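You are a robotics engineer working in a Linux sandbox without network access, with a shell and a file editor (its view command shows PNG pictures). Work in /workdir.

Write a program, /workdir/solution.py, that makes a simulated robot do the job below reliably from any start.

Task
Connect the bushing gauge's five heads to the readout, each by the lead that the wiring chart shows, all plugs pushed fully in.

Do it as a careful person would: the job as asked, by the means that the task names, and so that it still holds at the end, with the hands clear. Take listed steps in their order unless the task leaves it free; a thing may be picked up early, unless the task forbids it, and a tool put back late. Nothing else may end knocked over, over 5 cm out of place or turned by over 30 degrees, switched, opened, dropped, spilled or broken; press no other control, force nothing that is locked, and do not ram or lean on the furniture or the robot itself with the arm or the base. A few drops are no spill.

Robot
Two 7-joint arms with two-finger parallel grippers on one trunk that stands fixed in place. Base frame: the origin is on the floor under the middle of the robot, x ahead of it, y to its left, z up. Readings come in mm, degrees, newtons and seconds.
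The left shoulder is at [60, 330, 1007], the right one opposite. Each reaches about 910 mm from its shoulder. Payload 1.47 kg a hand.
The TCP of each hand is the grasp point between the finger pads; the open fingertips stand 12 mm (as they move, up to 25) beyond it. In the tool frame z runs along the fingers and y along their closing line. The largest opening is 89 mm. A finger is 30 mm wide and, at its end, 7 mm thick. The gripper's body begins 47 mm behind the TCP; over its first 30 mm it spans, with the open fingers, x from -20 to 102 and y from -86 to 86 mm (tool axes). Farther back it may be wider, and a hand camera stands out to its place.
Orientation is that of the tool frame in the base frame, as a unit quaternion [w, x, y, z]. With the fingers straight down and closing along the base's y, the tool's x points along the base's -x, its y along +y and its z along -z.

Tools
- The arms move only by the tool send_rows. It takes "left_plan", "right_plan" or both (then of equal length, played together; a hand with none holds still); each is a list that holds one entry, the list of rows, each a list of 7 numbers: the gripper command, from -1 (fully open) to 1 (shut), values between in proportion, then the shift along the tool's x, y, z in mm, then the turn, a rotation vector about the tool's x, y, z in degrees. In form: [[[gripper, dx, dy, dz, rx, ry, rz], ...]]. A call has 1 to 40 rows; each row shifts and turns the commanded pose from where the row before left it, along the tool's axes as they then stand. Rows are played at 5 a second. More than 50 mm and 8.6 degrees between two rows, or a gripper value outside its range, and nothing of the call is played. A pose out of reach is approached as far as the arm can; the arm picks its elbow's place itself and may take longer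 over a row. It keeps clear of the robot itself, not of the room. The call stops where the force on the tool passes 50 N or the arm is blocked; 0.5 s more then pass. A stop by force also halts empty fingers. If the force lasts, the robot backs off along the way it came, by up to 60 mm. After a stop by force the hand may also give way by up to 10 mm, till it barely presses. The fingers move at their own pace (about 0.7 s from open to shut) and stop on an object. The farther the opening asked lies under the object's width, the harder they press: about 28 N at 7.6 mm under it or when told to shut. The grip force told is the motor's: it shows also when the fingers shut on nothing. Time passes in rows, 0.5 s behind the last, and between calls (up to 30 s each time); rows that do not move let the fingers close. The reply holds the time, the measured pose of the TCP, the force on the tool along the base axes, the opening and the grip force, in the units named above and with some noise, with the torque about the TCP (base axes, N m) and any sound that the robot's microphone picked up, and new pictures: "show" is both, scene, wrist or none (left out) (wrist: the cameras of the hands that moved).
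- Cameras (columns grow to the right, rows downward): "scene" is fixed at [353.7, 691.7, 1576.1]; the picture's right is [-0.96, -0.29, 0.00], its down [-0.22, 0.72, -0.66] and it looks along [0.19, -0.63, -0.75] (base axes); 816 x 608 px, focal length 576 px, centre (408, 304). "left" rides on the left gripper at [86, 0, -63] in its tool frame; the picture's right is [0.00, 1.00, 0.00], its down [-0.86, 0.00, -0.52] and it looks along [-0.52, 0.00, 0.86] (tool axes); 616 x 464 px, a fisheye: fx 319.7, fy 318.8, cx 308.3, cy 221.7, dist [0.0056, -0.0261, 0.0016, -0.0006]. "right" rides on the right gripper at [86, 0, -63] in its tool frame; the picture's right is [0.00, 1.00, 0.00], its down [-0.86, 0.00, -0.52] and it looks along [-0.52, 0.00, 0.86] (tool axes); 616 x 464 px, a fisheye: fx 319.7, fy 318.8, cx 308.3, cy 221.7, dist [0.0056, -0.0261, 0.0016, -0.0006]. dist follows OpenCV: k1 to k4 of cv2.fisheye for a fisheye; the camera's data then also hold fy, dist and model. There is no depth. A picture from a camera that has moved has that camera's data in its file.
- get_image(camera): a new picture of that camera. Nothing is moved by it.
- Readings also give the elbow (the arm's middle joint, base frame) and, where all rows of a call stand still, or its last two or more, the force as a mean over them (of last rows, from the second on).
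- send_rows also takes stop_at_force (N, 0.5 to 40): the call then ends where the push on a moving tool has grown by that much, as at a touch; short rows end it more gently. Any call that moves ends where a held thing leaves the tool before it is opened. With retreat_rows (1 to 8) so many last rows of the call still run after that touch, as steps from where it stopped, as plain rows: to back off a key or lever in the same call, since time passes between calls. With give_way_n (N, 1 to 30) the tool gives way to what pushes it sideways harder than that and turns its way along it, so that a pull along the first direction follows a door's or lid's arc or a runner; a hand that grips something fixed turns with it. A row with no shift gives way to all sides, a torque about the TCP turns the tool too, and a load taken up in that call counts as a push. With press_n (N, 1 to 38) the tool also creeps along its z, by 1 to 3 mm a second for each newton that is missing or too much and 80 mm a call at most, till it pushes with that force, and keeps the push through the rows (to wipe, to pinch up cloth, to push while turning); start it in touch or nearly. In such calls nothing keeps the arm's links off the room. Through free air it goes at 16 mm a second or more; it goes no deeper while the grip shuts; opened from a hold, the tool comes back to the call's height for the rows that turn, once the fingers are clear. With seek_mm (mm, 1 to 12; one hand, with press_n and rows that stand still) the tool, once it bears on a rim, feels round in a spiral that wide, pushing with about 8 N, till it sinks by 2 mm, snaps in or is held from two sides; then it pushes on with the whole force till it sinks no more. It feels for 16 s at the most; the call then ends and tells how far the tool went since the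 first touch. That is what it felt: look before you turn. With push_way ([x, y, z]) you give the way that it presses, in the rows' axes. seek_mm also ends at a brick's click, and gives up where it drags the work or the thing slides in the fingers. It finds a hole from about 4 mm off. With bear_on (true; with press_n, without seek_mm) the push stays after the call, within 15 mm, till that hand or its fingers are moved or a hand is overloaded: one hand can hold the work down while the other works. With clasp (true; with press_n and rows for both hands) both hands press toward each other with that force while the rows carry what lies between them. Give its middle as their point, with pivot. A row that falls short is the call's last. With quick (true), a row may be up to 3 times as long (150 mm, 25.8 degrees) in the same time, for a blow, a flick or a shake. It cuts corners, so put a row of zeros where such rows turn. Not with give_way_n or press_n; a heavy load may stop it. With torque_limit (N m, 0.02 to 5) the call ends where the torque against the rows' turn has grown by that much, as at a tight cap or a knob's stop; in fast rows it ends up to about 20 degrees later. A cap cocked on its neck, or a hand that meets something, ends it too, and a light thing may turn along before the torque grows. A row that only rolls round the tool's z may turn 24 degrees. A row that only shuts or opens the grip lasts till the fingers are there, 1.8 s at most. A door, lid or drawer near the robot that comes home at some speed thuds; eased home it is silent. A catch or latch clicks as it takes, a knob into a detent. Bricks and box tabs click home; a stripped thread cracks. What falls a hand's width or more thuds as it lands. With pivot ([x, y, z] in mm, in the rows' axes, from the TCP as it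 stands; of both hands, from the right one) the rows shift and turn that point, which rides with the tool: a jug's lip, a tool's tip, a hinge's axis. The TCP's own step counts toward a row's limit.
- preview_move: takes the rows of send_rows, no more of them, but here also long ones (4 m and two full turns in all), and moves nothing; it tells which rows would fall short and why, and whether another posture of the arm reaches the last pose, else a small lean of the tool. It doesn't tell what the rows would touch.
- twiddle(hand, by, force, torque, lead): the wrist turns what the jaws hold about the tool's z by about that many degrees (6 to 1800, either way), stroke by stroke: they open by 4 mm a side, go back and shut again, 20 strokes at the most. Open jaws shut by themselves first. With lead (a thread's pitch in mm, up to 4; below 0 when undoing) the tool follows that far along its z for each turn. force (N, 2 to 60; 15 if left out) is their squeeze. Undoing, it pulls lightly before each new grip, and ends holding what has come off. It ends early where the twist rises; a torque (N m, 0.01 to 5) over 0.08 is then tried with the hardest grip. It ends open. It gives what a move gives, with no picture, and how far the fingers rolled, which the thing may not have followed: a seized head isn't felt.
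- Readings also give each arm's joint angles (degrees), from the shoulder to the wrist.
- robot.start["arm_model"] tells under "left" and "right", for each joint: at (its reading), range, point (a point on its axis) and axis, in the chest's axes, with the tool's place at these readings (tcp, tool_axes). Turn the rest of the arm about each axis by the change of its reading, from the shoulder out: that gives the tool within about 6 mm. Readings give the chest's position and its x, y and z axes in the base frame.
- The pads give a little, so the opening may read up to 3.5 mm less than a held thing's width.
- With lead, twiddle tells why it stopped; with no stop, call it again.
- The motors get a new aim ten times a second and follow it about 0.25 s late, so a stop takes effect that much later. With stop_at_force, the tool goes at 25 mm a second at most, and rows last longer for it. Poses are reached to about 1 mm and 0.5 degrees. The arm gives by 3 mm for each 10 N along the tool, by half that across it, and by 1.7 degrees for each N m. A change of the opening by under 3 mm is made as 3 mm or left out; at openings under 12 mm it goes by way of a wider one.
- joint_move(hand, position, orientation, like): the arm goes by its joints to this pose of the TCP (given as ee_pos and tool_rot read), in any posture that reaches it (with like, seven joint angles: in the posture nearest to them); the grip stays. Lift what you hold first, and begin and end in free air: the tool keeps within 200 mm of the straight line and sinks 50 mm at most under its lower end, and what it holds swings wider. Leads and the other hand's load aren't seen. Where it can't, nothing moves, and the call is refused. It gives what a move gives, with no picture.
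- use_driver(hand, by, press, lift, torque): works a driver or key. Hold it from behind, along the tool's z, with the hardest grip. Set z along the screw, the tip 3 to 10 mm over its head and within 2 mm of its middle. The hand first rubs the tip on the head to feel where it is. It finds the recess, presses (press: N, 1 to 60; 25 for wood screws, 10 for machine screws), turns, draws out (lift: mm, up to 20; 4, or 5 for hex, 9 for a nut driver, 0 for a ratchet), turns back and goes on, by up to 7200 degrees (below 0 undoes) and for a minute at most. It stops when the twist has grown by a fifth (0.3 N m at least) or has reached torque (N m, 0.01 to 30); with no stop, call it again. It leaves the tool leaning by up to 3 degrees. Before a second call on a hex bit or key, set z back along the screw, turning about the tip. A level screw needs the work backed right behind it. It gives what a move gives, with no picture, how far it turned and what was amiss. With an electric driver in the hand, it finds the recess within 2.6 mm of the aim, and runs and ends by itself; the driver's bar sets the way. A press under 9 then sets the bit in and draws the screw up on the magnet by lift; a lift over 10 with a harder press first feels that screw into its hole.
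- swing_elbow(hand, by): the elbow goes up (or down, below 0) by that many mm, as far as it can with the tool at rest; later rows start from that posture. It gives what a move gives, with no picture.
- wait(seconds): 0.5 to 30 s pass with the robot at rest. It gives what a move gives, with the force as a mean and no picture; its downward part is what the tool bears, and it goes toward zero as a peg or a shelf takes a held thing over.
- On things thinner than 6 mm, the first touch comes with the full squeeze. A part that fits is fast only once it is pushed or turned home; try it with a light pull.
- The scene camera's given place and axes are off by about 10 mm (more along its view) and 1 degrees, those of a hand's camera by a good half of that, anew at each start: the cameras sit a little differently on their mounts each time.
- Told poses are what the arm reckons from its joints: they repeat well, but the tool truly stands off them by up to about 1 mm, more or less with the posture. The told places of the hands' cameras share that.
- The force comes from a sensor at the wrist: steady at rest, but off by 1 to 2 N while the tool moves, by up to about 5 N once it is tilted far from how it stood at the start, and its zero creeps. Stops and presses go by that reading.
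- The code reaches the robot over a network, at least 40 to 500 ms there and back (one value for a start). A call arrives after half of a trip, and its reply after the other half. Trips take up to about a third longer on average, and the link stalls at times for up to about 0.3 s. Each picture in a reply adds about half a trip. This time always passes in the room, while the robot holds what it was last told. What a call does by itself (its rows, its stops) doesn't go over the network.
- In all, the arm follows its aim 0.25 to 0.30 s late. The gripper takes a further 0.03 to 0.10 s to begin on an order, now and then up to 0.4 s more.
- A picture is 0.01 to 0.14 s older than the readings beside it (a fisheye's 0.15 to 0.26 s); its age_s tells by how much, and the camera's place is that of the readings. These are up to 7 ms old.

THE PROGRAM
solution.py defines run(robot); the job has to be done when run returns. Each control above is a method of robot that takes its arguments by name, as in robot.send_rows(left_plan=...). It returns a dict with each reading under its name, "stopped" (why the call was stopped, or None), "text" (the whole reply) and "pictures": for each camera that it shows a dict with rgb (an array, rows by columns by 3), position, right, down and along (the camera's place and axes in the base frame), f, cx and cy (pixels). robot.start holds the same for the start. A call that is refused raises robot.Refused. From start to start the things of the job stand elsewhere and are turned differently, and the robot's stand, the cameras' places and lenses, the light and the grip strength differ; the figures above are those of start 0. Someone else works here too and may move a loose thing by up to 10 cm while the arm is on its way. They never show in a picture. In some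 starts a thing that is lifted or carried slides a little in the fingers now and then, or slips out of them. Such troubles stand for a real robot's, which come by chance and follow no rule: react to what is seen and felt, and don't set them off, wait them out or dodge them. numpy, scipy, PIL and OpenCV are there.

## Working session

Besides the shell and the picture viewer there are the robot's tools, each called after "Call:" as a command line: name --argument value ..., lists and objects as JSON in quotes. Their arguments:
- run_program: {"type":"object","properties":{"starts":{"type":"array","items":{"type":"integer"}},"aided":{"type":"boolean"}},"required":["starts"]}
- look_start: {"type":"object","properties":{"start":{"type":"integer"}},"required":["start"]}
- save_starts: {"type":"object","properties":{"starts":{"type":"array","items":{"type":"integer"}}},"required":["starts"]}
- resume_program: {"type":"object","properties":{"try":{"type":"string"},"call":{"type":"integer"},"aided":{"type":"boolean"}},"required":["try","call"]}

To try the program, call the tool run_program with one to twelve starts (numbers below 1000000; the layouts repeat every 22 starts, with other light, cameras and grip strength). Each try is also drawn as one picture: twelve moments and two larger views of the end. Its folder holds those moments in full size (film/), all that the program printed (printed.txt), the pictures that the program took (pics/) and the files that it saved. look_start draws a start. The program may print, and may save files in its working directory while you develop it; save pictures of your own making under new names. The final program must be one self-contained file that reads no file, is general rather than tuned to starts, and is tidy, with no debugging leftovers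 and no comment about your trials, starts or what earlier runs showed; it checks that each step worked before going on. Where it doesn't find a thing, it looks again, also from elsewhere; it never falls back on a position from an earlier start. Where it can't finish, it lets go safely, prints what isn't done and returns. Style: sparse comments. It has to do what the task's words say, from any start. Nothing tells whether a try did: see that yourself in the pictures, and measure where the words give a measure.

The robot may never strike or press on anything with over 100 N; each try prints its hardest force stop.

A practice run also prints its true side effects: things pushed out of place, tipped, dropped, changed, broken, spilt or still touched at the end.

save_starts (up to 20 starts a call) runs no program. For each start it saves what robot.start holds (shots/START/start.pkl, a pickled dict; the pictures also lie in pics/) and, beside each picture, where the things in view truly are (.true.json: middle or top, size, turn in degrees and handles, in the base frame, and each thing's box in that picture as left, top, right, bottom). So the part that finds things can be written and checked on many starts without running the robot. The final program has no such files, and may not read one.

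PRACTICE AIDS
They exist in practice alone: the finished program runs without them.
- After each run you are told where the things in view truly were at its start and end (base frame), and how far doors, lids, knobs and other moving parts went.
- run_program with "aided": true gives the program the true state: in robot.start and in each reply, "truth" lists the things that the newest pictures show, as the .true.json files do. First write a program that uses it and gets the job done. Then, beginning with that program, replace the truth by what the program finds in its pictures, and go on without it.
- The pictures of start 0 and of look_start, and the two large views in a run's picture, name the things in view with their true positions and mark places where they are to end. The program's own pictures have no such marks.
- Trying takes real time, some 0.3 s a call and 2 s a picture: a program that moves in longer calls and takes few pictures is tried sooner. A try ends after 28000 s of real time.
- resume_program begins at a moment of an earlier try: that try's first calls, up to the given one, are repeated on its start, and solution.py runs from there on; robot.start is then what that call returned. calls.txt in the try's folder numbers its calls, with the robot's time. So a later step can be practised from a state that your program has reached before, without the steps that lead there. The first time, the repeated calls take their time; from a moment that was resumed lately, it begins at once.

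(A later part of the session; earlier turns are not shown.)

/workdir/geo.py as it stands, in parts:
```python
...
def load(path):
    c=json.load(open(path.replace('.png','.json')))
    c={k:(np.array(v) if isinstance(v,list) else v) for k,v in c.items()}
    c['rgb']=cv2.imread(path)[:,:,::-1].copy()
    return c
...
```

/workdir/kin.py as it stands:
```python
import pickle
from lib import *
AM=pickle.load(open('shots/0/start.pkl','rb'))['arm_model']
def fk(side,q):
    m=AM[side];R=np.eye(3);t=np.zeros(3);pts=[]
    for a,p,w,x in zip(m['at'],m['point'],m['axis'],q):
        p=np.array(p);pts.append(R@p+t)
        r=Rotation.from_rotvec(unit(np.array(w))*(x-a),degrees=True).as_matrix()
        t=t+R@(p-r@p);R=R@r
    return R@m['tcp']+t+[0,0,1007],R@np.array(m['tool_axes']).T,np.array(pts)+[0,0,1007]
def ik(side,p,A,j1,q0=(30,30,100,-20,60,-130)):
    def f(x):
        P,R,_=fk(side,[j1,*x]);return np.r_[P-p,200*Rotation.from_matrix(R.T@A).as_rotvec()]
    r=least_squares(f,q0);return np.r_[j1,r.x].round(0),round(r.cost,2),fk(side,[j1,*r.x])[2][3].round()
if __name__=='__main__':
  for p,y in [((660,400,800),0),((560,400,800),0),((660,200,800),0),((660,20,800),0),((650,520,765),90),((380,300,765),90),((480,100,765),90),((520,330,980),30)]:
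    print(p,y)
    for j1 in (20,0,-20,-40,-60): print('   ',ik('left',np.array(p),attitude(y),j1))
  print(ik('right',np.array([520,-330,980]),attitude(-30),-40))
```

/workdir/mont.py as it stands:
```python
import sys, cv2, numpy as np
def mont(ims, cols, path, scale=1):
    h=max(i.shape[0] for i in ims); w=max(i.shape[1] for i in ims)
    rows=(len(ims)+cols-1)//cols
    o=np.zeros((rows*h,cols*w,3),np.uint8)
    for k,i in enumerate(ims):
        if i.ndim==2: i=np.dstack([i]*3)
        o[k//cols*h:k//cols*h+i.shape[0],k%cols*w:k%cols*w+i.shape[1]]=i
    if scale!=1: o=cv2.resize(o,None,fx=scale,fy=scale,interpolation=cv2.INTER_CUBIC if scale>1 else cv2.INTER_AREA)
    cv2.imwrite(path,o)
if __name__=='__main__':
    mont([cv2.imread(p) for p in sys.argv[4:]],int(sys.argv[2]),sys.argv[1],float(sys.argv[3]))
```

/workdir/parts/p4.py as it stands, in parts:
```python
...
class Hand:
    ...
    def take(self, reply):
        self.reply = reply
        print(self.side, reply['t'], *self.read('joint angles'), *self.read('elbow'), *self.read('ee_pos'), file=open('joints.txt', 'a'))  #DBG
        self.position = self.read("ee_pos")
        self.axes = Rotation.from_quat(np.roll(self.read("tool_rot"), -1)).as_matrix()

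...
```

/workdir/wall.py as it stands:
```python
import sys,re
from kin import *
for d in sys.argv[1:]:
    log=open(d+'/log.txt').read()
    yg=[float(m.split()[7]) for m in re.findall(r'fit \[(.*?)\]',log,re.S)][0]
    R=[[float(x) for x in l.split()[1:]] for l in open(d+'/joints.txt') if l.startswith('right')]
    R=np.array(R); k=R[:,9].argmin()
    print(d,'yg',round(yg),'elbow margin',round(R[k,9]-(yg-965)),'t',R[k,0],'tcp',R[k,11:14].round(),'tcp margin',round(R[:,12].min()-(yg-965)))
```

```bash
cd /workdir && python check.py runs/026_start6 runs/026_start10 runs/026_start15 | sed 's/stopped in row 3 ([a-z]* hand): //g; s/it sank and bears again[a-z ,]*/sank/g' | cut -c1-420; python wall.py runs/026_start*
```

```text
##### runs/026_start6
g-green 96.2 (476,308,126) [FAILED inject half push]
g-white 137.7 (654,521,91) [FAILED inject drop] [FAILED the white plug has slid in the fingers]
g-white 175.4 [FAILED inject moved] [FAILED the white plug is not where it was seen]
g-white 190.5 (588,223,275) c2.2 o-8.0 l0.0 r4.6 regrip ft12.6 push30 15.6False [FAILED the white plug did not snap in]
r-blue 289.1 (689,-310,274) [FAILED inject low 4] ft10.8 [seek 5.0 [-1.   3.8] False sank]
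g-blue 335.0 (580,374,121) c2.7 o19 l0.0 r0.0 regrip [FAILED inject tilt 10] ft9.4 [seek 1.3 [5.8 0.9] False None] [FAILED the blue plug did not snap in]
g-blue 425.1 (620,391,55) [FAILED inject moved late] [close None] [FAILED the blue plug has moved]
g-blue 440.9 (620,391,55) ft7.6
r-yellow 484.8 (605,-239,277) [FAILED inject high 9] ft10.3 [seek 4.7 [-0.6 -7.4] False sank]
g-yellow 534.5 (580,344,86) ft9.5
g-red 576.1 (529,483,96) [FAILED inject back 6, side 2.5] ft1.9
r-white 621.6 (648,-92,272) c1.5 o-8.0 l15.0 r0.0 regrip [close None] [FAILED inject half push]
r-green 675.4 (656,-276,274) [FAILED inject drop] [FAILED the green plug has slid in the fingers]
r-green 711.3 ROLL (673,-66,49) c4.1 o-20 l-22.5 r0.0 short-1.5/w12.8 regrip ft9.1 [seek 2.2 [-3.9  4.4] False None] push30 16.1False [FAILED the green plug did not snap in]
r-green 852.3 (609,-83,82) regrip [close None] ft0.9 push30 7.3False [FAILED the green plug did not snap in]
r-red 947.8 (544,-119,281) c2.9 o19 l0.0 r0.0 regrip ft11.3 push30 9.2False [FAILED the red plug did not snap in]
r-red 1027.6 (518,-122,301) c2.2 o-8.0 l0.0 r4.6 regrip short4.2/w12.8 [FAILED the grip on the red plug is not firm]
r-red 1065.9 (484,-170,287) c1.2 o0 l0.0 r0.0 short1.7/w12.8 regrip ft8.7
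g-white 1119.6 (489,293,114) ft9.0
r-green 1163.7 (568,-54,89) c12.7 o19 l0.0 r4.6 regrip ft4.8 i:y-1.2 i:rNone i:b-0.9 i:w-0.4 i:g-6.1 i:rNone i:rNone [push again green 6.1 False] i:y-0.8 i:rNone i:b-0.7 i:w-0.2 i:g-5.8 i:rNone i:rNone [push again green 5.8 True] i:y-0.9 i:rNone i:b-0.7 i:w-0.2 i:gNone i:rNone i:gNone i:rNone i:gNone i:y-0.5 i:r-1.9 i:b-0.5 i:w-7. i:g0.3 [push again white 7.0 False] i:y-0.7 i:r-2.1 i:b-0.6 i:w-7.2 i:g0.2 [push again 
g-red 1380.6 (613,216,25) c7.2 o10 l7.5 r4.6 regrip [FAILED the left hand did not reach [563. 252. 778.]]
g-green 1410.3 (615,215,34) ft10.0
g-red 1452.1 (552,246,52) c12.8 o-20 l0.0 r4.6 regrip ft8.6
r-white 1508.4 (581,-209,288) ft8.6 i:y-1.2 i:r-1. i:b-1.2 i:wNone i:g-0.6 i:wNone i:wNone i:y-0.9 i:r-2.1 i:b-0.6 i:w-0.5 i:g-0.6
g-white 1574.7 [tug white [660. 251. 747.] [589. 256. 747.] 18 [14.  0.  0.] [-43. -14.  -0.]] short4.0/w2.3
g-white 1609.7 (631,251,3) c5.0 o19 l0.0 r4.6 regrip [close None] ft5.9 push30 13.9False [FAILED the white plug did not snap in]
g-white 1681.8 (522,326,32) c1.2 o-20 l0.0 r0.0 regrip short0.1/w6.5 [FAILED the grip on the white plug is not firm]
g-white 1721.9 (520,351,50) c0.9 o-12 l0.0 r0.0 regrip [close None] ft8.4 i:y-0.9 i:rNone i:bNone i:w-0.2 i:g-0.3 i:rNone i:bNone i:rNone i:bNone i:y-0.7 i:r-2.1 i:b-0.7 i:w-0.9 i:g-0.7
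##### runs/026_start10
g-blue 92.1 (603,153,85) c1.5 o-8.0 l-15.0 r0.0 regrip [FAILED inject half push]
g-green 143.4 (472,256,101) [FAILED inject drop] [FAILED the green plug has slid in the fingers]
g-green 177.9 [FAILED inject moved] (618,71,345) c1.5 o-8.0 l15.0 r0.0 regrip ft9.0
g-red 239.2 (427,242,91) [FAILED inject low 4] ft8.8 [seek 6.9 [-0.9  4.2] False None]
r-green 297.8 (605,-315,281) c1.5 o-8.0 l15.0 r0.0 regrip [FAILED inject tilt 10] ft9.6 [seek 2.9 [-0.5 -3.8] False sank] push30 5.9False [FAILED the green plug did not snap in]
r-blue 380.2 (537,-253,323) c1.2 o0 l0.0 r0.0 [FAILED inject moved late] [FAILED the blue plug has moved]
r-blue 394.9 (537,-253,323) c1.2 o0 l0.0 r0.0 regrip ft7.8
r-yellow 449.5 (462,-493,268) [FAILED inject high 9] ft9.4 [seek 4.2 [-0.5 -7.1] False sank]
g-white 503.1 (562,287,86) ft6.5
g-yellow 543.3 (490,115,98) c21.4 o-12 l0.0 r4.6 [tug yellow [490. 115. 747.] [499.  52. 747.] 90 [11. -0.  0.] [ -0. -45.  -0.]] short0.1/w3.1
g-yellow 582.9 (508,84,84) c2.5 o-8.0 l0.0 r4.6 short0.0/w2.4 [FAILED the fingers missed the yellow plug]
g-yellow 608.2 (512,84,75) c2.4 o-8.0 l0.0 r4.6 regrip short3.7/w13.9 [FAILED the grip on the yellow plug is not firm]
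r-red 671.2 MISSING  {'red'} [FAILED the red lead is not in sight]
r-red 698.4 MISSING  {'red'} [FAILED the red lead is not in sight]
r-red 721.0 MISSING  {'red'} [FAILED the red lead is not in sight]
r-green 745.4 MISSING  {'red'} (600,-315,284) c1.5 o-8.0 l15.0 r0.0 regrip [FAILED inject back 6, side 2.5] ft3.5
r-white 817.6 MISSING  {'red'} (508,-304,272) [FAILED inject half push]
r-red 868.8 MISSING  {'red'} [FAILED the red lead is not in sight]
r-red 893.1 MISSING  {'red'} [FAILED the red lead is not in sight]
r-red 918.2 MISSING  {'red'} [FAILED the red lead is not in sight]
g-yellow 924.6 [tug yellow [ 407. -175.  747.] [ 410. -161.  747.] -180 [54. -0.  0.] [45.  0.  0.]] short0.0/w2.9
g-yellow 996.9 MISSING  {'yellow'} [tug yellow [ 396. -171.  743.] [ 410. -170.  747.] -180 [54. -0.  0.] [45.  0.  0.]] short0.1/w2.9
g-yellow 1055.3 [FAILED the yellow plug is not where it was seen]
r-red 1104.6 MISSING  {'red'} [FAILED the red lead is not in sight]
r-red 1127.6 MISSING  {'red'} [FAILED the red lead is not in sight]
r-red 1151.6 [FAILED the red lead is not in sight]
g-yellow 1157.3 [FAILED the yellow plug is not where it was seen]
g-yellow 1170.2 [FAILED the yellow plug is not where it was seen]
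g-yellow 1183.2 [FAILED the yellow plug is not where it was seen] i:rNone i:bNone i:w0.7 i:g0.4 i:rNone i:bNone i:rNone i:bNone i:y-0.5 i:b0.3 i:w-5.3 i:g0.1 [push again white 5.3 False] i:y-0.7 i:b0. i:w-0.1 i:g-0.1
g-red 1253.4 MISSING  {'red'} [FAILED the red lead is not in sight]
g-red 1274.5 MISSING  {'red'} [FAILED the red lead is not in sight]
g-blue 1298.4 MISSING  {'red'} (503,12,311) c2.3 o-8.0 l0.0 r4.6 regrip short4.1/w12.8 [FAILED the grip on the blue plug is not firm]
g-blue 1364.8 MISSING  {'red'} (534,90,105) c1.3 o5 l0.0 r0.0 regrip [FAILED inject drop] [FAILED the blue plug has slid in the fingers]
g-red 1428.3 MISSING  {'red'} [FAILED the red lead is not in sight]
g-red 1451.0 MISSING  {'red'} [FAILED the red lead is not in sight]
g-red 1476.3 MISSING  {'red'} [FAILED the red lead is not in sight]
g-blue 1499.2 MISSING  {'red'} (454,48,173) ft6.7 push30 9.9True
g-red 1561.7 MISSING  {'red'} [FAILED the red lead is not in sight]
g-red 1584.2 MISSING  {'red'} [FAILED the red lead is not in sight]
g-red 1608.0 [FAILED the red lead is not in sight] i:b0.7 i:w0.2 i:g0.4 i:y-0.6 i:b0. i:w-0. i:g-0.1
##### runs/026_start15
g-green 103.4 (527,295,95) [FAILED inject half push]
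r-blue 147.1 (659,-252,270) c2.4 o-8.0 l20.0 r0.0 regrip [FAILED inject drop] [FAILED the blue plug has slid in the fingers]
r-blue 208.8 [FAILED inject moved] (647,-187,319) regrip ft11.5
r-yellow 274.6 (578,-366,263) [FAILED inject low 4] ft9.6 [seek 5.2 [-0.   3.2] False sank]
g-blue 320.3 [tug blue [678. 262. 747.] [581. 128. 747.] 30 [22.  0.  0.] [-43. -25.  -0.]] short0.2/w2.8
g-blue 362.0 ROLL (668,217,45) c2.9 o-8.0 l-22.5 r0.0 regrip [FAILED inject tilt 10] ft9.7 [seek 4.3 [ 0.9 -3.1] False sank] push30 8.0False [FAILED the blue plug did not snap in]
g-white 478.6 (613,200,85) c0.8 o-16 l0.0 r0.0 [FAILED inject moved late] [close None] [FAILED the white plug has moved]
g-white 496.9 (613,201,85) c0.8 o-16 l0.0 r0.0 regrip ft8.0
g-blue 559.3 (614,274,16) [FAILED inject high 9] ft9.0 [seek 4.7 [ 0.9 -8.5] False sank]
g-yellow 617.6 (626,231,107) ft7.9
g-red 663.8 (560,373,86) [FAILED inject back 6, side 2.5] ft3.6
r-green 709.3 (582,-304,277) [FAILED inject half push]
r-red 747.7 (541,-207,267) [FAILED inject drop] [FAILED the red plug has slid in the fingers]
r-red 784.0 (641,-229,325) ft7.6
r-white 825.5 (639,-368,279) ft7.8 i:y0. i:r-0. i:b0. i:w0.6 i:g-5.8 [push again green 5.8 False] i:y-0. i:r-0.1 i:b0.1 i:w0.6 i:g-5.4 [push again green 5.4 True] i:y-0.1 i:r-0.3 i:b-0.1 i:w0.3 i:gNone i:gNone i:gNone i:y0.4 i:r0.2 i:b0.2 i:w0.7 i:g-5.3 [push again green 5.3 False] i:y0.4 i:r0.3 i:b0.4 i:w0.8 i:g-5. [push again green 5.0 True] i:y0.5 i:r0.4 i:b0.5 i:w0.9 i:gNone i:gNone i:gNone
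g-green 997.3 (596,65,358) ft6.7
r-green 1041.9 (593,-161,2) c1.8 o10 l0.0 r0.0 regrip ft6.1 i:y-0. i:r-0. i:b-0. i:w0.6 i:g0.4 i:y0.5 i:r0.1 i:b0.3 i:w0.7 i:g0.5
runs/026_start10 yg 110 elbow margin 258 t 34.4 tcp [ 550. -280.  850.] tcp margin 310
runs/026_start15 yg 160 elbow margin 319 t 39.9 tcp [ 606. -234.  854.] tcp margin 388
runs/026_start6 yg 261 elbow margin 265 t 35.7 tcp [ 598. -130.  849.] tcp margin 342
```

```bash
cd /workdir && cat > pt.py <<'E'
"""pt.py RUN t0 t1 side [cols scale]: montage of pictures taken between two times (debug build)"""
import sys,glob,json,cv2,re,numpy as np
from mont import mont
d,t0,t1,side=sys.argv[1],float(sys.argv[2]),float(sys.argv[3]),sys.argv[4]
J=[l.split() for l in open(d+'/joints.txt')]
J=[(float(w[1]),np.array([float(x) for x in w[12:15]])) for w in J if w[0]==side]
ims=[];k=0
for p in sorted(glob.glob(f'{d}/pics/*_{side}.png')):
    j=json.load(open(p[:-3]+'json'))
    r,dn,al=(np.array(j[x]) for x in ('right','down','along'))
    x=-0.857*dn-0.515*al; z=-0.515*dn+0.857*al
    tcp=np.array(j['position'])-86*x+63*z
    m=[i for i in range(k,len(J)) if np.linalg.norm(J[i][1]-tcp)<1.5]
    if not m: continue
    k=m[0]+1; t=J[m[0]][0]
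    if t0<=t<=t1:
        i=cv2.imread(p); cv2.putText(i,f'{p.split("/")[-1][:-4]} {t}',(150,455),0,0.7,(0,0,255),2); ims.append(i)
print(len(ims))
mont(ims[:12],int(sys.argv[5]) if len(sys.argv)>5 else 3,'v/a.png',float(sys.argv[6]) if len(sys.argv)>6 else 1)
E
python pt.py runs/026_start10 535 672 left 4 0.8; awk '/== gauge yellow 608/,/== readout red 671/' runs/026_start10/log.txt | grep -vE '^      [a-z]+ \[' | cut -c1-170 | head -40
```

```text
12
== gauge yellow 608.2 try 3 missing set()
      mv l 613.7 [525.6 132.7 888.9] [-0.6  0.3 -0.5] [-0.3  0.1  0.3] 17.6 -65.0  
   grasp [512.3  84.2 746.9] 75 cost 2.4 off -8.0 lean 0.0 22.0 4.6
      mv l 616.1 [510.2  76.5 810. ] [-0.2 -0.5  0.3] [-0.3  0.1  0.3] 21.6 -52.8  
    close (array([0.7, 0.1]), np.float64(0.3), 0.03)
      mv l 617.2 [510.2  76.8 792. ] [0.1 0.4 0.4] [-0.4  0.2  0.3] 21.6 -51.3  
      mv l 618.8 [510.2  76.8 776. ] [ 0.4 -0.1  0.2] [-0.2  0.2  0.3] 21.6 -49.7  
      mv l 621.2 [510.2  76.8 770. ] [-0.9  0.1 -0.2] [0.1 0.5 1.2] 21.6 -49.6  
      grip 627.0 0 13.2 27.7 [-0.3  0.3  0.5]
    grip short 0.0 13.2 [-0.3  0.3  0.5]
   regrip at [431.5 131.6 746.9] 75
      mv l 630.2 [429.5 123.7 777.8] [-0.2  0.1 -0.8] [ 1.6 -0.3  0.1] 13.2 -51.7  
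      mv l 632.7 [429.3 123.8 763. ] [ 1.  -0.3  8.8] [ 0.7 -0.4  0.2] 13.2 -50.9 stopped in row 10 (left hand): the force on the tool changed by as much as was asked; th
      mv l 633.5 [430.3 123.5 772.4] [-0.9  0.2  0.5] [ 1.1 -0.2  0.3] 13.2 -51.0  
      grip 634.7 22.0 22.1 0.1 [-0.1  0.1  0.2]
      mv l 636.0 [429.5 123.6 772.8] [0. 0. 0.] [-0.1  0.1  0.2] 22.1 -51.0  
    close (array([ 1.6, -1.5]), np.float64(11.1), 0.12)
      mv l 637.3 [429.9 125.4 771.4] [ 0.3  0.2 -0.7] [-0.2  0.1  0.2] 22.1 -51.0  
      mv l 639.0 [429.9 125.4 761.4] [ 0.6 -0.   7.7] [-0.3  0.5  1.6] 22.3 -50.7 stopped in row 6 (left hand): the force on the tool changed by as much as was asked; the
      mv l 639.8 [430.5 125.4 769.6] [ 0.   0.  -0.2] [-0.2  0.3  0.9] 22.1 -50.7  
      grip 645.6 0 13.9 27.3 [-0.4  0.2  0.7]
    grip short 3.7 13.9 [-0.4  0.2  0.7]
   FAILED the grip on the yellow plug is not firm
      grip 646.6 18.0 18.0 0.2 [-0.1  0.3  0.5]
      mv l 648.1 [430.7 125.3 819.5] [-1.2 -0.1 -0.7] [-0.2  0.1  0. ] 18.0 -60.6  
      mv l 650.0 [429.5 125.2 960. ] [-0.5 -0.4  0.6] [-0.3  0.1  0. ] 18.0 -92.2  
      jm 651.6 [505.6 195.3 977.7] None [ -71.3   22.3   97.   115.5  -23.6   69.  -135.2] [ 143.   413.  1280.2]
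      mv l 653.0 [505.6 195.3 977.7] [-0.7  0.2  0. ] [-0.3  0.3  0.2] 18.0 -135.1  
      mv r 654.8 [ 505.  -293.8  977.8] [ 0.  -0.2  0.1] [ 0.5 -0.1 -0.1] 21.6 -133.3  
      jm 656.7 [ 574.8 -444.8  957.4] None [ -77.6   47.    88.   100.9  -47.4   81.3 -150.8] [ 158.1 -529.  1206.1]
      mv r 658.1 [ 574.8 -444.8  957.4] [0.1 0.8 0.3] [0.6 0.1 0.1] 21.6 -150.7  
      mv r 659.6 [ 574.9 -444.   960. ] [ 0.   0.  -0.2] [ 0.2 -0.2  0.3] 21.6 -150.8  
      jm 661.8 [ 554.9 -145.   957.7] None [ -43.3   37.5   80.8  101.8  -38.6   75.1 -123.1] [ 230.1 -419.  1234. ]
      mv r 664.1 [ 554.9 -145.   957.7] [-0.3  0.9 -0.1] [ 0.2 -0.2 -0.1] 21.6 -123.0  
      mv r 665.6 [ 554.6 -144.1  960. ] [0.1 0.1 0.2] [ 0.3 -0.1  0.3] 21.6 -123.1  
      jm 666.7 [ 635.2 -224.8  957.8] None [ -38.4   43.1   70.3   86.2  -40.4   79.4 -135.6] [ 258.  -424.  1208.9]
      mv r 668.1 [ 635.2 -224.8  957.8] [-0.4  0.5 -0.2] [ 0.5  0.  -0.1] 21.6 -135.3  
      mv r 669.8 [ 580.  -224.3  960. ] [-0.5  0.  -0.9] [ 0.3 -0.2 -0.1] 21.6 -133.8  
      jm 671.2 [ 504.4 -293.9  977.5] None [ -87.5   30.8  104.3  118.8  -31.4   72.4 -140.5] [ 116.9 -466.  1265. ]
== readout red 671.2 try 1 missing {'red'}
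```

View /workdir/v/a.png

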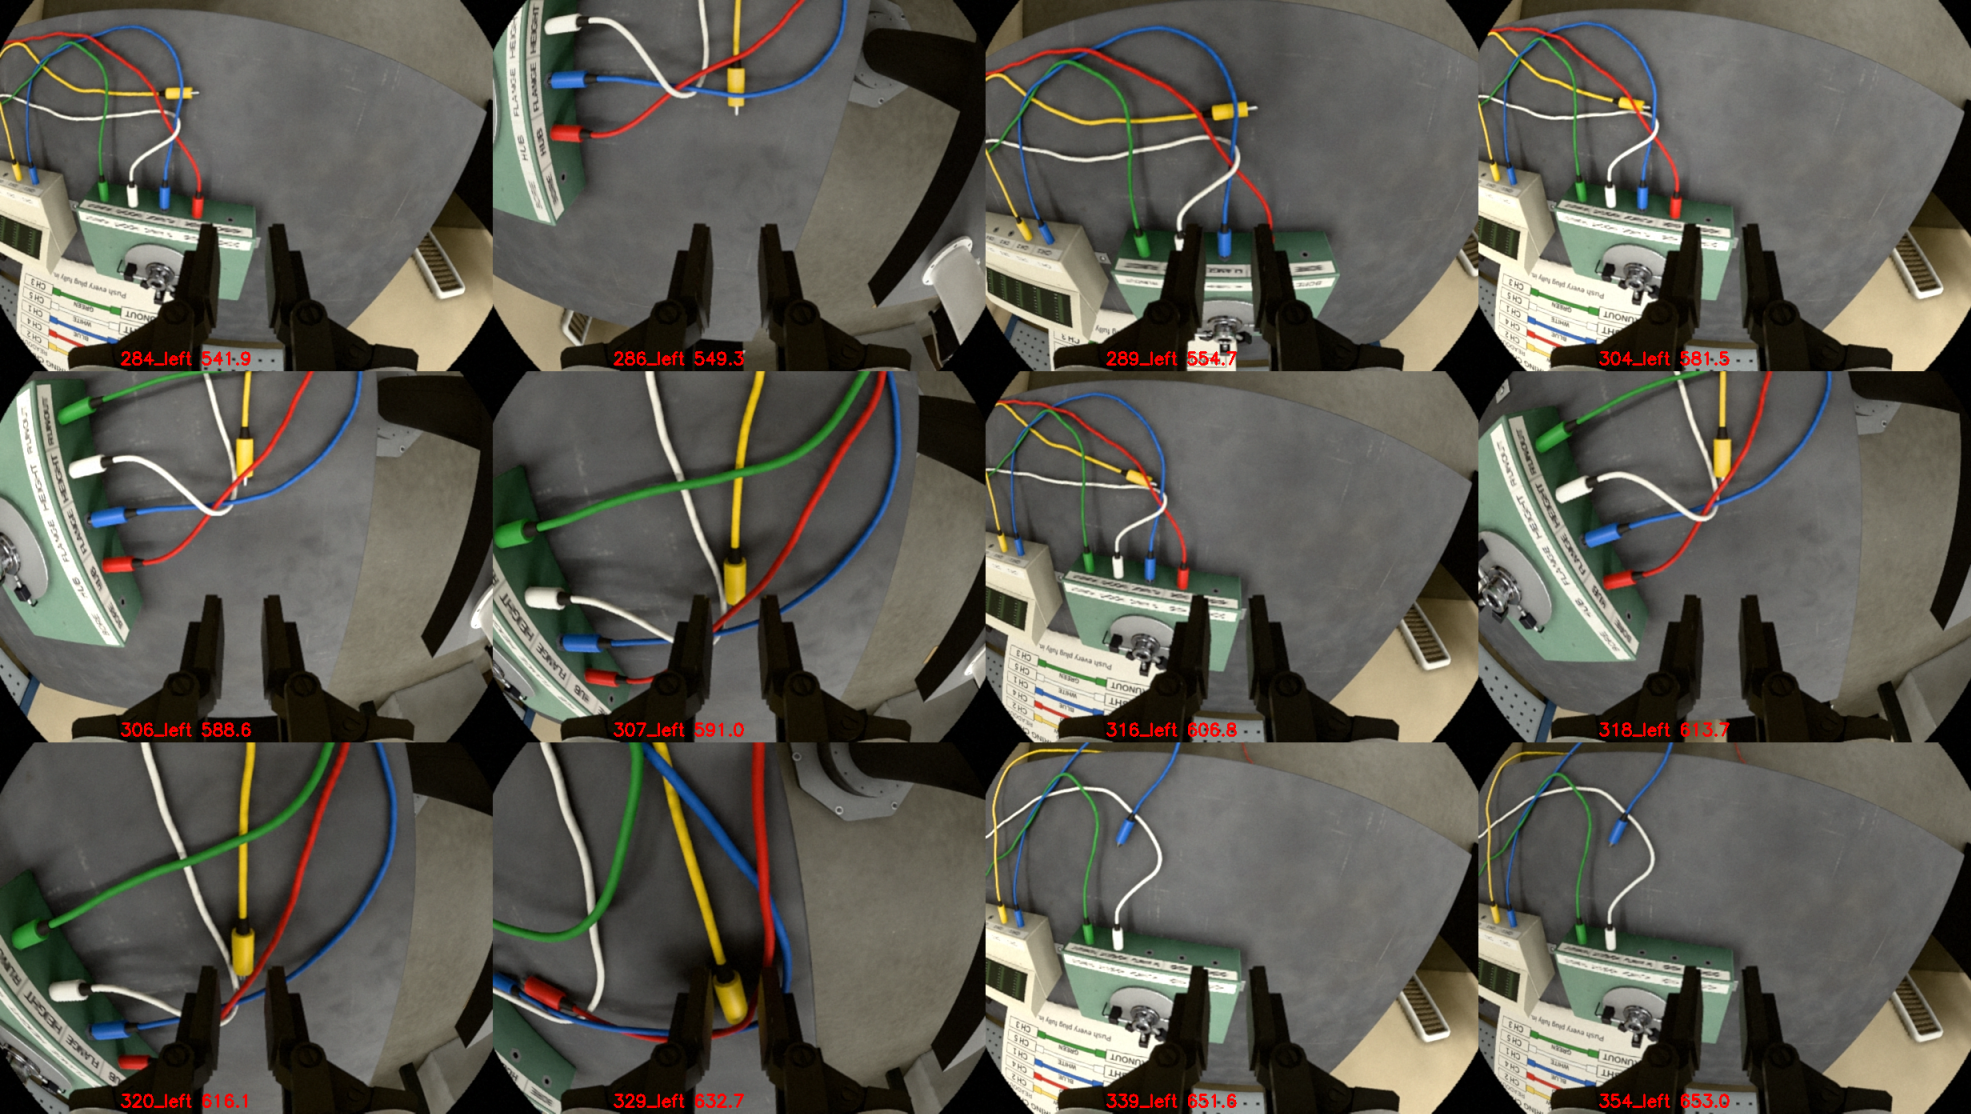

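```bash
cd /workdir && ls && cat mk && wc -l parts/*.py && ./mk && cat parts/p1.py
```

```text
__pycache__
build.py
check.py
ed.py
geo.py
kin.py
lib.py
mk
mont.py
off.py
parts
parts_v1
parts_v2
pic.py
pics
pt.py
res.py
runs
shots
solution.py
start0
t1.py
t10.py
t11.py
t12.py
t2.py
t3.py
t4.py
t5.py
t6.py
t7.py
t8.py
t9.py
truth.py
v
wall.py
xlib.py
#!/bin/bash
cd /workdir; python build.py -l p1 p2 p2b p3 p4 p5 p6; python build.py "$@" p1 p2 p2b p3 p4 p5 p6; python -m pyflakes solution.py 2>/dev/null; python -c "import solution"
  218 parts/p1.py
  189 parts/p2.py
  165 parts/p2b.py
   92 parts/p3.py
  139 parts/p4.py
  397 parts/p5.py
  110 parts/p6.py
   22 parts/x1.py
   12 parts/x2.py
   48 parts/x3.py
 1392 total
"""Wire the bushing gauge's five heads to the readout as the wiring chart shows.

Lengths are in mm, angles in degrees and forces in N, all in the base frame.
"""
import contextlib
import itertools

import cv2
import numpy as np
from scipy import ndimage
from scipy.optimize import least_squares, linear_sum_assignment
from scipy.spatial.transform import Rotation

UP = np.array([0.0, 0.0, 1.0])
FINGERS_DOWN = np.diag([-1.0, 1.0, -1.0])
COLOURS = ("red", "yellow", "green", "blue", "white")

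BENCH_HEIGHT = 740.0  # nominal; each hand feels for the true height
SOCKET_PITCH = 45.0
SOCKET_HEIGHT = 40.5
BARREL_RADIUS = 6.5
BARREL_HALF = 15.0
BOOT_END = -25.0  # along a plug, from the middle of its barrel
PIN_END = 24.5
CORD_THICKNESS = 4.6
FINGER_REACH = 25.0  # fingertips beyond the TCP when nearly shut
MAX_OPENING = 89.0


def dbg(*a): print(*a, file=open('log.txt', 'a'))  #DBG
np.set_printoptions(suppress=True, linewidth=200)  #DBG
class Failure(Exception):
    """A step that did not work."""


def unit(v):
    return v / np.linalg.norm(v, axis=-1, keepdims=True)


def heading(yaw):
    return np.array([np.cos(np.radians(yaw)), np.sin(np.radians(yaw)), 0.0])


def yaw_of(v):
    return float(np.degrees(np.arctan2(v[1], v[0])))


def wrap(angle):
    return (angle + 180.0) % 360.0 - 180.0


def attitude(yaw=0.0, pitch=0.0, roll=0.0):
    """Tool axes: fingers down and camera behind, then rolled, pitched forward and yawed."""
    return Rotation.from_euler("ZYX", [yaw, -pitch, roll], degrees=True).as_matrix() @ FINGERS_DOWN


def disc(radius):
    y, x = np.ogrid[-int(radius):int(radius) + 1, -int(radius):int(radius) + 1]
    return (x * x + y * y <= radius * radius).astype(np.uint8)


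# ---------------------------------------------------------------- pictures

class View:
    """A hand camera's picture; mount is the camera's error (shift, turn) in its own axes."""

    def __init__(self, picture, mount=np.zeros(6)):
        self.picture = picture
        self.rgb = np.asarray(picture["rgb"])
        axes = np.array([picture["right"], picture["down"], picture["along"]], float).T
        self.position = np.asarray(picture["position"], float) + axes @ mount[:3]
        self.axes = axes @ Rotation.from_rotvec(mount[3:], degrees=True).as_matrix()
        self.focal = np.array([picture["f"], picture["fy"]])
        self.centre = np.array([picture["cx"], picture["cy"]])

    def _bend(self, angle):
        k, a = self.picture["dist"], angle * angle
        return 1 + a * (k[0] + a * (k[1] + a * (k[2] + a * k[3])))

    def project(self, points):
        p = (np.asarray(points, float) - self.position) @ self.axes
        radius = np.hypot(p[..., 0], p[..., 1]) + 1e-9
        angle = np.minimum(np.arctan2(radius, p[..., 2]), 1.5)
        return self.centre + self.focal * p[..., :2] * (angle * self._bend(angle) / radius)[..., None]

    def rays(self, pixels):
        p = (np.asarray(pixels, float) - self.centre) / self.focal
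        radius = np.linalg.norm(p, axis=-1, keepdims=True) + 1e-9
        angle = radius
        for _ in range(10):
            angle = np.minimum(radius / self._bend(angle), 1.5)
        return np.concatenate([p / radius * np.sin(angle), np.cos(angle)], -1) @ self.axes.T

    def on_level(self, pixels, z):
        rays = self.rays(pixels)
        return self.position + rays * ((z - self.position[2]) / np.minimum(rays[..., 2], -1e-3))[..., None]

    def sample(self, points, image=None):
        pixels = self.project(points).astype(np.float32)
        image = self.rgb if image is None else image
        return cv2.remap(image.astype(np.float32), pixels, None, cv2.INTER_LINEAR)


def grid(centre, right, down, width, height, step):
    """Points on a rectangle in space, laid out like a picture."""
    u = np.arange(-round(width / 2 / step), round(width / 2 / step) + 1) * step
    v = np.arange(-round(height / 2 / step), round(height / 2 / step) + 1) * step
    return centre + u[None, :, None] * right + v[:, None, None] * down


# ---------------------------------------------------------------- sockets

class Panel:
    """A row of five sockets, numbered from the left; yaw is the way into them."""

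    def __init__(self, centre, yaw):
        self.centre, self.yaw = np.asarray(centre, float), yaw
        self.inward, self.right = heading(yaw), heading(yaw - 90)
        self.sockets = self.centre + np.arange(-2, 3)[:, None] * SOCKET_PITCH * self.right

    def point(self, out=0.0, right=0.0, up=0.0):
        return self.centre - out * self.inward + right * self.right + up * UP


def hole_contrast(grey, step):
    """How much each place looks like a dark hole with a lighter nut all round it."""
    n = int(6 / step) + 1
    y, x = np.mgrid[-n:n + 1, -n:n + 1] * step
    radius, sector = np.hypot(x, y), np.floor(np.arctan2(y, x) / (np.pi / 4)) % 8

    def mean(mask):
        return np.log(cv2.filter2D(grey, -1, (mask / mask.sum()).astype(np.float32)).clip(0) + 10)

    ring = np.array([mean((radius > 3.6) & (radius < 5.8) & (sector == k)) for k in range(8)])
    return (ring.min(0) + ring.mean(0)) / 2 - mean(radius < 2.0) - 0.5 * ring.std(0)


def find_panels(view):
    """Rows of five evenly spaced holes on upright faces ahead of the camera, best first."""
    ahead = unit(view.axes[:, 2] * [1, 1, 0])
    rows = []
    for distance in (170, 220, 285, 370):
        middle = view.position + distance * ahead
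        middle[2] = BENCH_HEIGHT + SOCKET_HEIGHT
        points = grid(middle, np.cross(ahead, UP), -UP, 2.4 * distance, 0.3 * distance + 40, 0.7)
        score = hole_contrast(view.sample(points).mean(2), 0.7)
        peaks = np.argwhere((score == ndimage.maximum_filter(score, 15)) & (score > 0.08))
        peaks = peaks[np.argsort(-score[tuple(peaks.T)])[:70]]
        strength = np.minimum(score[tuple(peaks.T)], 0.6)
        rays = points[tuple(peaks.T)] - view.position
        level = rays / -rays[:, 2:]
        for i, j in itertools.combinations(range(len(peaks)), 2):
            span = level[j] - level[i]
            drop = 4 * SOCKET_PITCH / np.linalg.norm(span)
            centre = drop * (level[i] + level[j]) / 2
            if abs(unit(span) @ ahead) > 0.5 or not 0.8 < centre @ ahead / distance < 1.25:
                continue
            if abs(view.position[2] - drop - BENCH_HEIGHT - SOCKET_HEIGHT) > 20:
                continue
            wanted = unit(level[i] + np.linspace(0, 1, 5)[:, None] * span)
            miss = np.linalg.norm(wanted[:, None] - unit(rays), axis=2) * distance
            if miss.min(1).max() < 1.5:
                inward = np.cross(UP, span) * np.sign(np.cross(UP, span) @ ahead)
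                found = strength[miss.argmin(1)]
                rows.append((found.mean() + found.min(), Panel(view.position + centre, yaw_of(inward))))
    panels = []
    for quality, panel in sorted(rows, key=lambda row: -row[0]):
        if quality > 0.6 and all(abs((panel.centre - p.centre) @ p.right) > 200 for p in panels):
            panels.append(panel)
            dbg('   row', round(quality, 2), panel.centre.round(1), round(panel.yaw, 1))  #DBG
    return panels


def find_hole(view, socket, right, reach):
    """The pixel of the hole that lies within reach of where a socket is expected, or None."""
    points = grid(socket, right, -UP, 2 * reach + 14, 2 * reach + 14, 0.25)
    grey = view.sample(points).mean(2)
    if grey.min() <= 0:
        return None
    score = hole_contrast(grey, 0.25)
    score[np.linalg.norm(points - socket, axis=2) > reach] = 0
    if score.max() < 0.15:
        return None
    hole = points[np.unravel_index(score.argmax(), score.shape)]
    for _ in range(4):
        radius = np.linalg.norm(points - hole, axis=2)
        dark, light = np.median(grey[radius < 1.8]), np.median(grey[(radius > 3.8) & (radius < 5.5)])
        weight = np.clip((0.75 * light + 0.25 * dark - grey) / (0.5 * (light - dark) + 1e-6), 0, 1) * (radius < 4)
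        if weight.sum() < 50:
            return None
        hole = np.tensordot(weight, points, 2) / weight.sum()
    return view.project(hole)


def fit_panel(pictures, panel):
    """Fit the panel's place and the camera's mount error together to pictures from several sides."""
    x = np.r_[np.zeros(6), panel.centre, panel.yaw]

    def residuals(x):
        sockets = Panel(x[6:9], x[9]).sockets
        errors = [(View(picture, x[:6]).project(sockets[list(holes)]) - list(holes.values())).ravel()
                  for picture, holes in seen if holes]
        return np.concatenate(errors + [x[:3] / 10, x[3:6] / 1.2])

    for count, reach in [(k + 1, 13) for k in range(len(pictures))] + [(len(pictures), 3)]:
        panel, seen = Panel(x[6:9], x[9]), []
        for picture in pictures[:count]:
            view = View(picture, x[:6])
            holes = {k: find_hole(view, socket, panel.right, reach) for k, socket in enumerate(panel.sockets)}
            seen.append((picture, {k: pixel for k, pixel in holes.items() if pixel is not None}))
        if sum(len(holes) for _, holes in seen) < 3:
            raise Failure("the sockets were not seen")
        x = least_squares(residuals, x, loss="cauchy", f_scale=1.0).x
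    dbg('   fit', x.round(2), [len(h) for _, h in seen], np.abs(residuals(x)[:-6]).mean().round(2), np.abs(residuals(x)[:-6]).max().round(2))  #DBG
    if sum(len(holes) >= 3 for _, holes in seen) < len(pictures) - 2 or np.median(np.abs(residuals(x))) > 1:
        raise Failure("the pictures of the sockets do not agree")
    return Panel(x[6:9], x[9]), x[:6]
```

```bash
cd /workdir && cat parts/p2.py
```

```text
# ---------------------------------------------------------------- leads

HUES = {"red": (335, 25), "yellow": (30, 72), "green": (85, 168), "blue": (190, 250)}
CHROMA = {"red": 1.9, "yellow": 2.0, "green": 0.95, "blue": 1.45}  # in units of the bench's brightness


def ramp(x, low, high):
    return np.clip((x - low) / (high - low), 0, 1)


def colour_shares(rgb, ground):
    """For each lead colour, how much each pixel shows it against the colour of the ground."""
    balanced = (rgb / ground).astype(np.float32)
    headroom = np.clip(250 / ground.max(-1), 1.15, 2.1)  # contrasts shrink in a bright picture
    hue, saturation, value = cv2.split(cv2.cvtColor(balanced, cv2.COLOR_RGB2HSV))
    vivid = ramp(saturation, 0.16, 0.3)
    shares = {"white": ramp((balanced.min(-1) - 1) / (headroom - 1), 0.27, 0.82) * (1 - vivid)}
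    for name, (low, high) in HUES.items():
        strength = ramp(saturation * value / (CHROMA[name] * headroom), 0.07, 0.24)
        shares[name] = strength * vivid * ((hue - low) % 360 <= (high - low) % 360)
    return shares


class Plug:
    """A plug: the middle of its barrel and the way that its pin points."""

    def __init__(self, colour, centre, yaw, pitch=0.0):
        self.colour, self.centre, self.yaw, self.pitch = colour, np.asarray(centre, float), yaw, pitch
        self.axis = heading(yaw) * np.cos(np.radians(pitch)) + UP * np.sin(np.radians(pitch))
        self.misfit = 0.0

    def local(self, points):
        """Level coordinates along and across the plug."""
        return (points - self.centre) @ heading(self.yaw), (points - self.centre) @ heading(self.yaw + 90)

    def mismatch(self, other):
        """How far the ends of this barrel lie from those of another."""
        return max(np.linalg.norm(self.centre - other.centre + end * (self.axis - other.axis))
                   for end in (-BARREL_HALF, BARREL_HALF))

    def distance(self, points):
        """Distance from the plug's surface, taken as a cylinder from boot to pin."""
        offset = points - self.centre
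        station = np.clip(offset @ self.axis, BOOT_END, PIN_END - BARREL_RADIUS)
        return np.linalg.norm(offset - station[..., None] * self.axis, axis=-1) - BARREL_RADIUS

    def outline(self, eye, rays, radius, start, end):
        """How far inside a cylinder on the plug's axis each ray passes."""
        offset = eye - self.centre
        along, offset_along = rays @ self.axis, offset @ self.axis
        across, offset_across = rays - along[..., None] * self.axis, offset - offset_along * self.axis
        slant = np.sqrt(1 - along ** 2)
        nearest = -(across @ offset_across) / slant ** 2
        miss = np.linalg.norm(offset_across + nearest[..., None] * across, axis=-1)
        station = offset_along + nearest * along
        chord = np.sqrt(np.maximum(radius ** 2 - miss ** 2, 0)) * np.abs(along)
        return np.minimum(radius - miss, chord + slant * np.minimum(station - start, end - station))

    def painted(self, eye, rays, blur):
        """How much of the lead's colour each ray would meet."""
        barrel, boot, cord = (ramp(self.outline(eye, rays, *part), -blur, blur) for part in (
            (BARREL_RADIUS + 0.5, -BARREL_HALF, BARREL_HALF), (4.0, BOOT_END, -BARREL_HALF), (2.3, -60, BOOT_END)))
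        if (eye - self.centre) @ self.axis < -BARREL_HALF:
            return np.maximum(cord, barrel * (1 - boot))
        return np.maximum(barrel, cord * (1 - boot))


class Bench:
    """The bench top, the boxes on it and the plugs that are seated in them."""

    BOX_HALF_WIDTH, BOX_DEPTH, BOX_HEIGHT = 125.0, 165.0, 72.0
    FRONT = 245.0  # from the boxes to the bench's edge

    def __init__(self, panels, height, seated):
        self.panels, self.height, self.seated = panels, height, seated

    def ahead_of_boxes(self, points):
        return (self.panels[0].centre - points) @ self.panels[0].inward

    def box_distance(self, points):
        """Distance from the nearest box."""
        above = (points[..., 2] - self.height - self.BOX_HEIGHT).clip(0)
        distances = []
        for panel in self.panels:
            offset = points - panel.point(-self.BOX_DEPTH / 2)
            distances.append(np.hypot((np.abs(offset @ panel.inward) - self.BOX_DEPTH / 2).clip(0),
                                      (np.abs(offset @ panel.right) - self.BOX_HALF_WIDTH).clip(0)))
        return np.hypot(np.min(distances, axis=0), above)

    def clearance(self, points):
        return min([self.box_distance(points).min()] + [plug.distance(points).min() for plug in self.seated.values()])

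    def in_sight(self, eye, points):
        """Where points over the bench are hidden neither by a box nor by a seated plug."""
        climb = (eye - points) / (eye[2] - points[..., 2:])
        free = self.ahead_of_boxes(points) < self.FRONT
        for rise in (-7, 15, 40, 64, 110):
            ground = (points + climb * rise) * [1, 1, 0]
            free &= self.box_distance(ground) > 2
        for plug in self.seated.values():
            free &= plug.outline(eye, unit(points - eye), BARREL_RADIUS + 2, BOOT_END, BARREL_HALF + 2) < 0
        return free


class Plan:
    """A picture laid out on a level above the bench, with the leads' colours picked out."""

    def __init__(self, view, bench, centre, yaw, width, depth, step, level=BARREL_RADIUS):
        self.view, self.step = view, step
        centre = np.array([centre[0], centre[1], bench.height + level])
        self.points = grid(centre, heading(yaw - 90), -heading(yaw), width, depth, step)
        self.rays = unit(self.points - view.position)
        self.rgb = view.sample(self.points)
        self.seen = self.rgb.max(2) > 0
        if level < SOCKET_HEIGHT:
            self.seen &= bench.in_sight(view.position, self.points)
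        else:
            self.seen &= bench.box_distance(self.points) > 4
        lit = self.rgb[self.seen & (self.rgb.max(2) > 30)]
        if len(lit) < 100:
            raise Failure("the bench is not in view")
        ground = np.median(lit, axis=0) + 1
        relative = self.rgb / ground
        grey = np.where(self.seen & (relative.max(2) > 0.45), relative.min(2), 1).astype(np.float32)
        coarse = ndimage.percentile_filter(grey[::int(4 / step), ::int(4 / step)], 45, 13)
        ground = ground * cv2.resize(cv2.blur(coarse, (5, 5)), grey.shape[::-1]).clip(0.6, 1.6)[..., None]
        self.shares = {name: share * self.seen for name, share in colour_shares(self.rgb, ground).items()}
        self.dark = ramp((self.rgb / ground).max(2), 0.75, 0.4) * self.seen

    def at(self, layer, points):
        """A layer's values at points on the plan's level; 0 off the plan."""
        origin = self.points[0, 0]
        axes = np.array([self.points[1, 0] - origin, self.points[0, 1] - origin]) / self.step ** 2
        return ndimage.map_coordinates(layer.astype(np.float32), np.moveaxis((points - origin) @ axes.T, -1, 0), order=1)

    def others(self, colour):
        return np.max([share for name, share in self.shares.items() if name != colour], axis=0)

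    def room(self, taken):
        """The distance from each place to the nearest that is taken or not seen."""
        return ndimage.distance_transform_edt(np.pad(self.seen & ~taken, 1))[1:-1, 1:-1] * self.step

    def tail(self, plug):
        """How clearly a black boot and a cord follow on the barrel's rear end."""
        boot = self.at(self.dark, plug.centre - np.arange(18, 26)[:, None] * plug.axis).mean()
        ways = np.array([heading(plug.yaw + bend) for bend in range(-30, 31, 6)])
        cords = plug.centre + BOOT_END * plug.axis - np.arange(5, 30)[:, None, None] * ways
        return boot + self.at(self.shares[plug.colour], cords).mean(0).max()

    def fit(self, placed, start, blurs=(2.0, 0.8)):
        """The plug placed(x) that matches the picture best, or None."""
        x, plug = np.array(start, float), placed(start)
        own, covered = self.shares[plug.colour], self.others(plug.colour)
        for blur in blurs:
            along, across = plug.local(self.points)
            near = (np.abs(along + 4) < 33) & (np.abs(across) < 14) & self.seen
            if near.sum() * self.step ** 2 < 500:
                return None
            rays, shown, weight = self.rays[near], own[near], 1 - 0.8 * covered[near]
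            fit = least_squares(lambda x: weight * (placed(x).painted(self.view.position, rays, blur) - shown),
                                x, max_nfev=15, xtol=1e-5)
            x, plug = fit.x, placed(fit.x)
        painted = plug.painted(self.view.position, rays, blur)
        plug.misfit = float((fit.fun ** 2).sum() / (weight ** 2 * painted).sum().clip(1))
        return plug if (painted * shown).sum() * self.step ** 2 > 150 and plug.misfit < 0.4 else None

    def refit(self, plug, **options):
        """A lying plug moved and turned to where the picture shows it, or None."""
        return self.fit(lambda x: Plug(plug.colour, [x[0], x[1], plug.centre[2]], 3 * x[2]),
                        [*plug.centre[:2], plug.yaw / 3], **options)

    def plugs(self, colour):
        """The plugs of this colour that lie on the bench, best match first."""
        own = self.shares[colour].astype(np.float32)
        filled = cv2.morphologyEx(own, cv2.MORPH_CLOSE, disc(4 / self.step))
        thick = cv2.morphologyEx((filled > 0.5).astype(np.uint8), cv2.MORPH_OPEN, disc(4.5 / self.step))
        labels, count = ndimage.label(thick)
        found = []
        for k in range(1, count + 1):
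            blob = self.points[labels == k]
            if not 120 < len(blob) * self.step ** 2 < 1500:
                continue
            yaw = yaw_of(np.linalg.eigh(np.cov(blob[:, :2].T))[1][:, 1])
            fits = [plug for plug in (self.refit(Plug(colour, blob.mean(0), yaw + turn)) for turn in (0, 180)) if plug]
            found += sorted(fits, key=lambda plug: plug.misfit - 0.2 * self.tail(plug))[:1]
            dbg('     ', colour, [(p.centre[:2].round(1).tolist(), round(wrap(p.yaw), 1), round(p.misfit, 2), round(float(self.tail(p)), 2)) for p in fits])  #DBG
        return sorted(found, key=lambda plug: plug.misfit)
```

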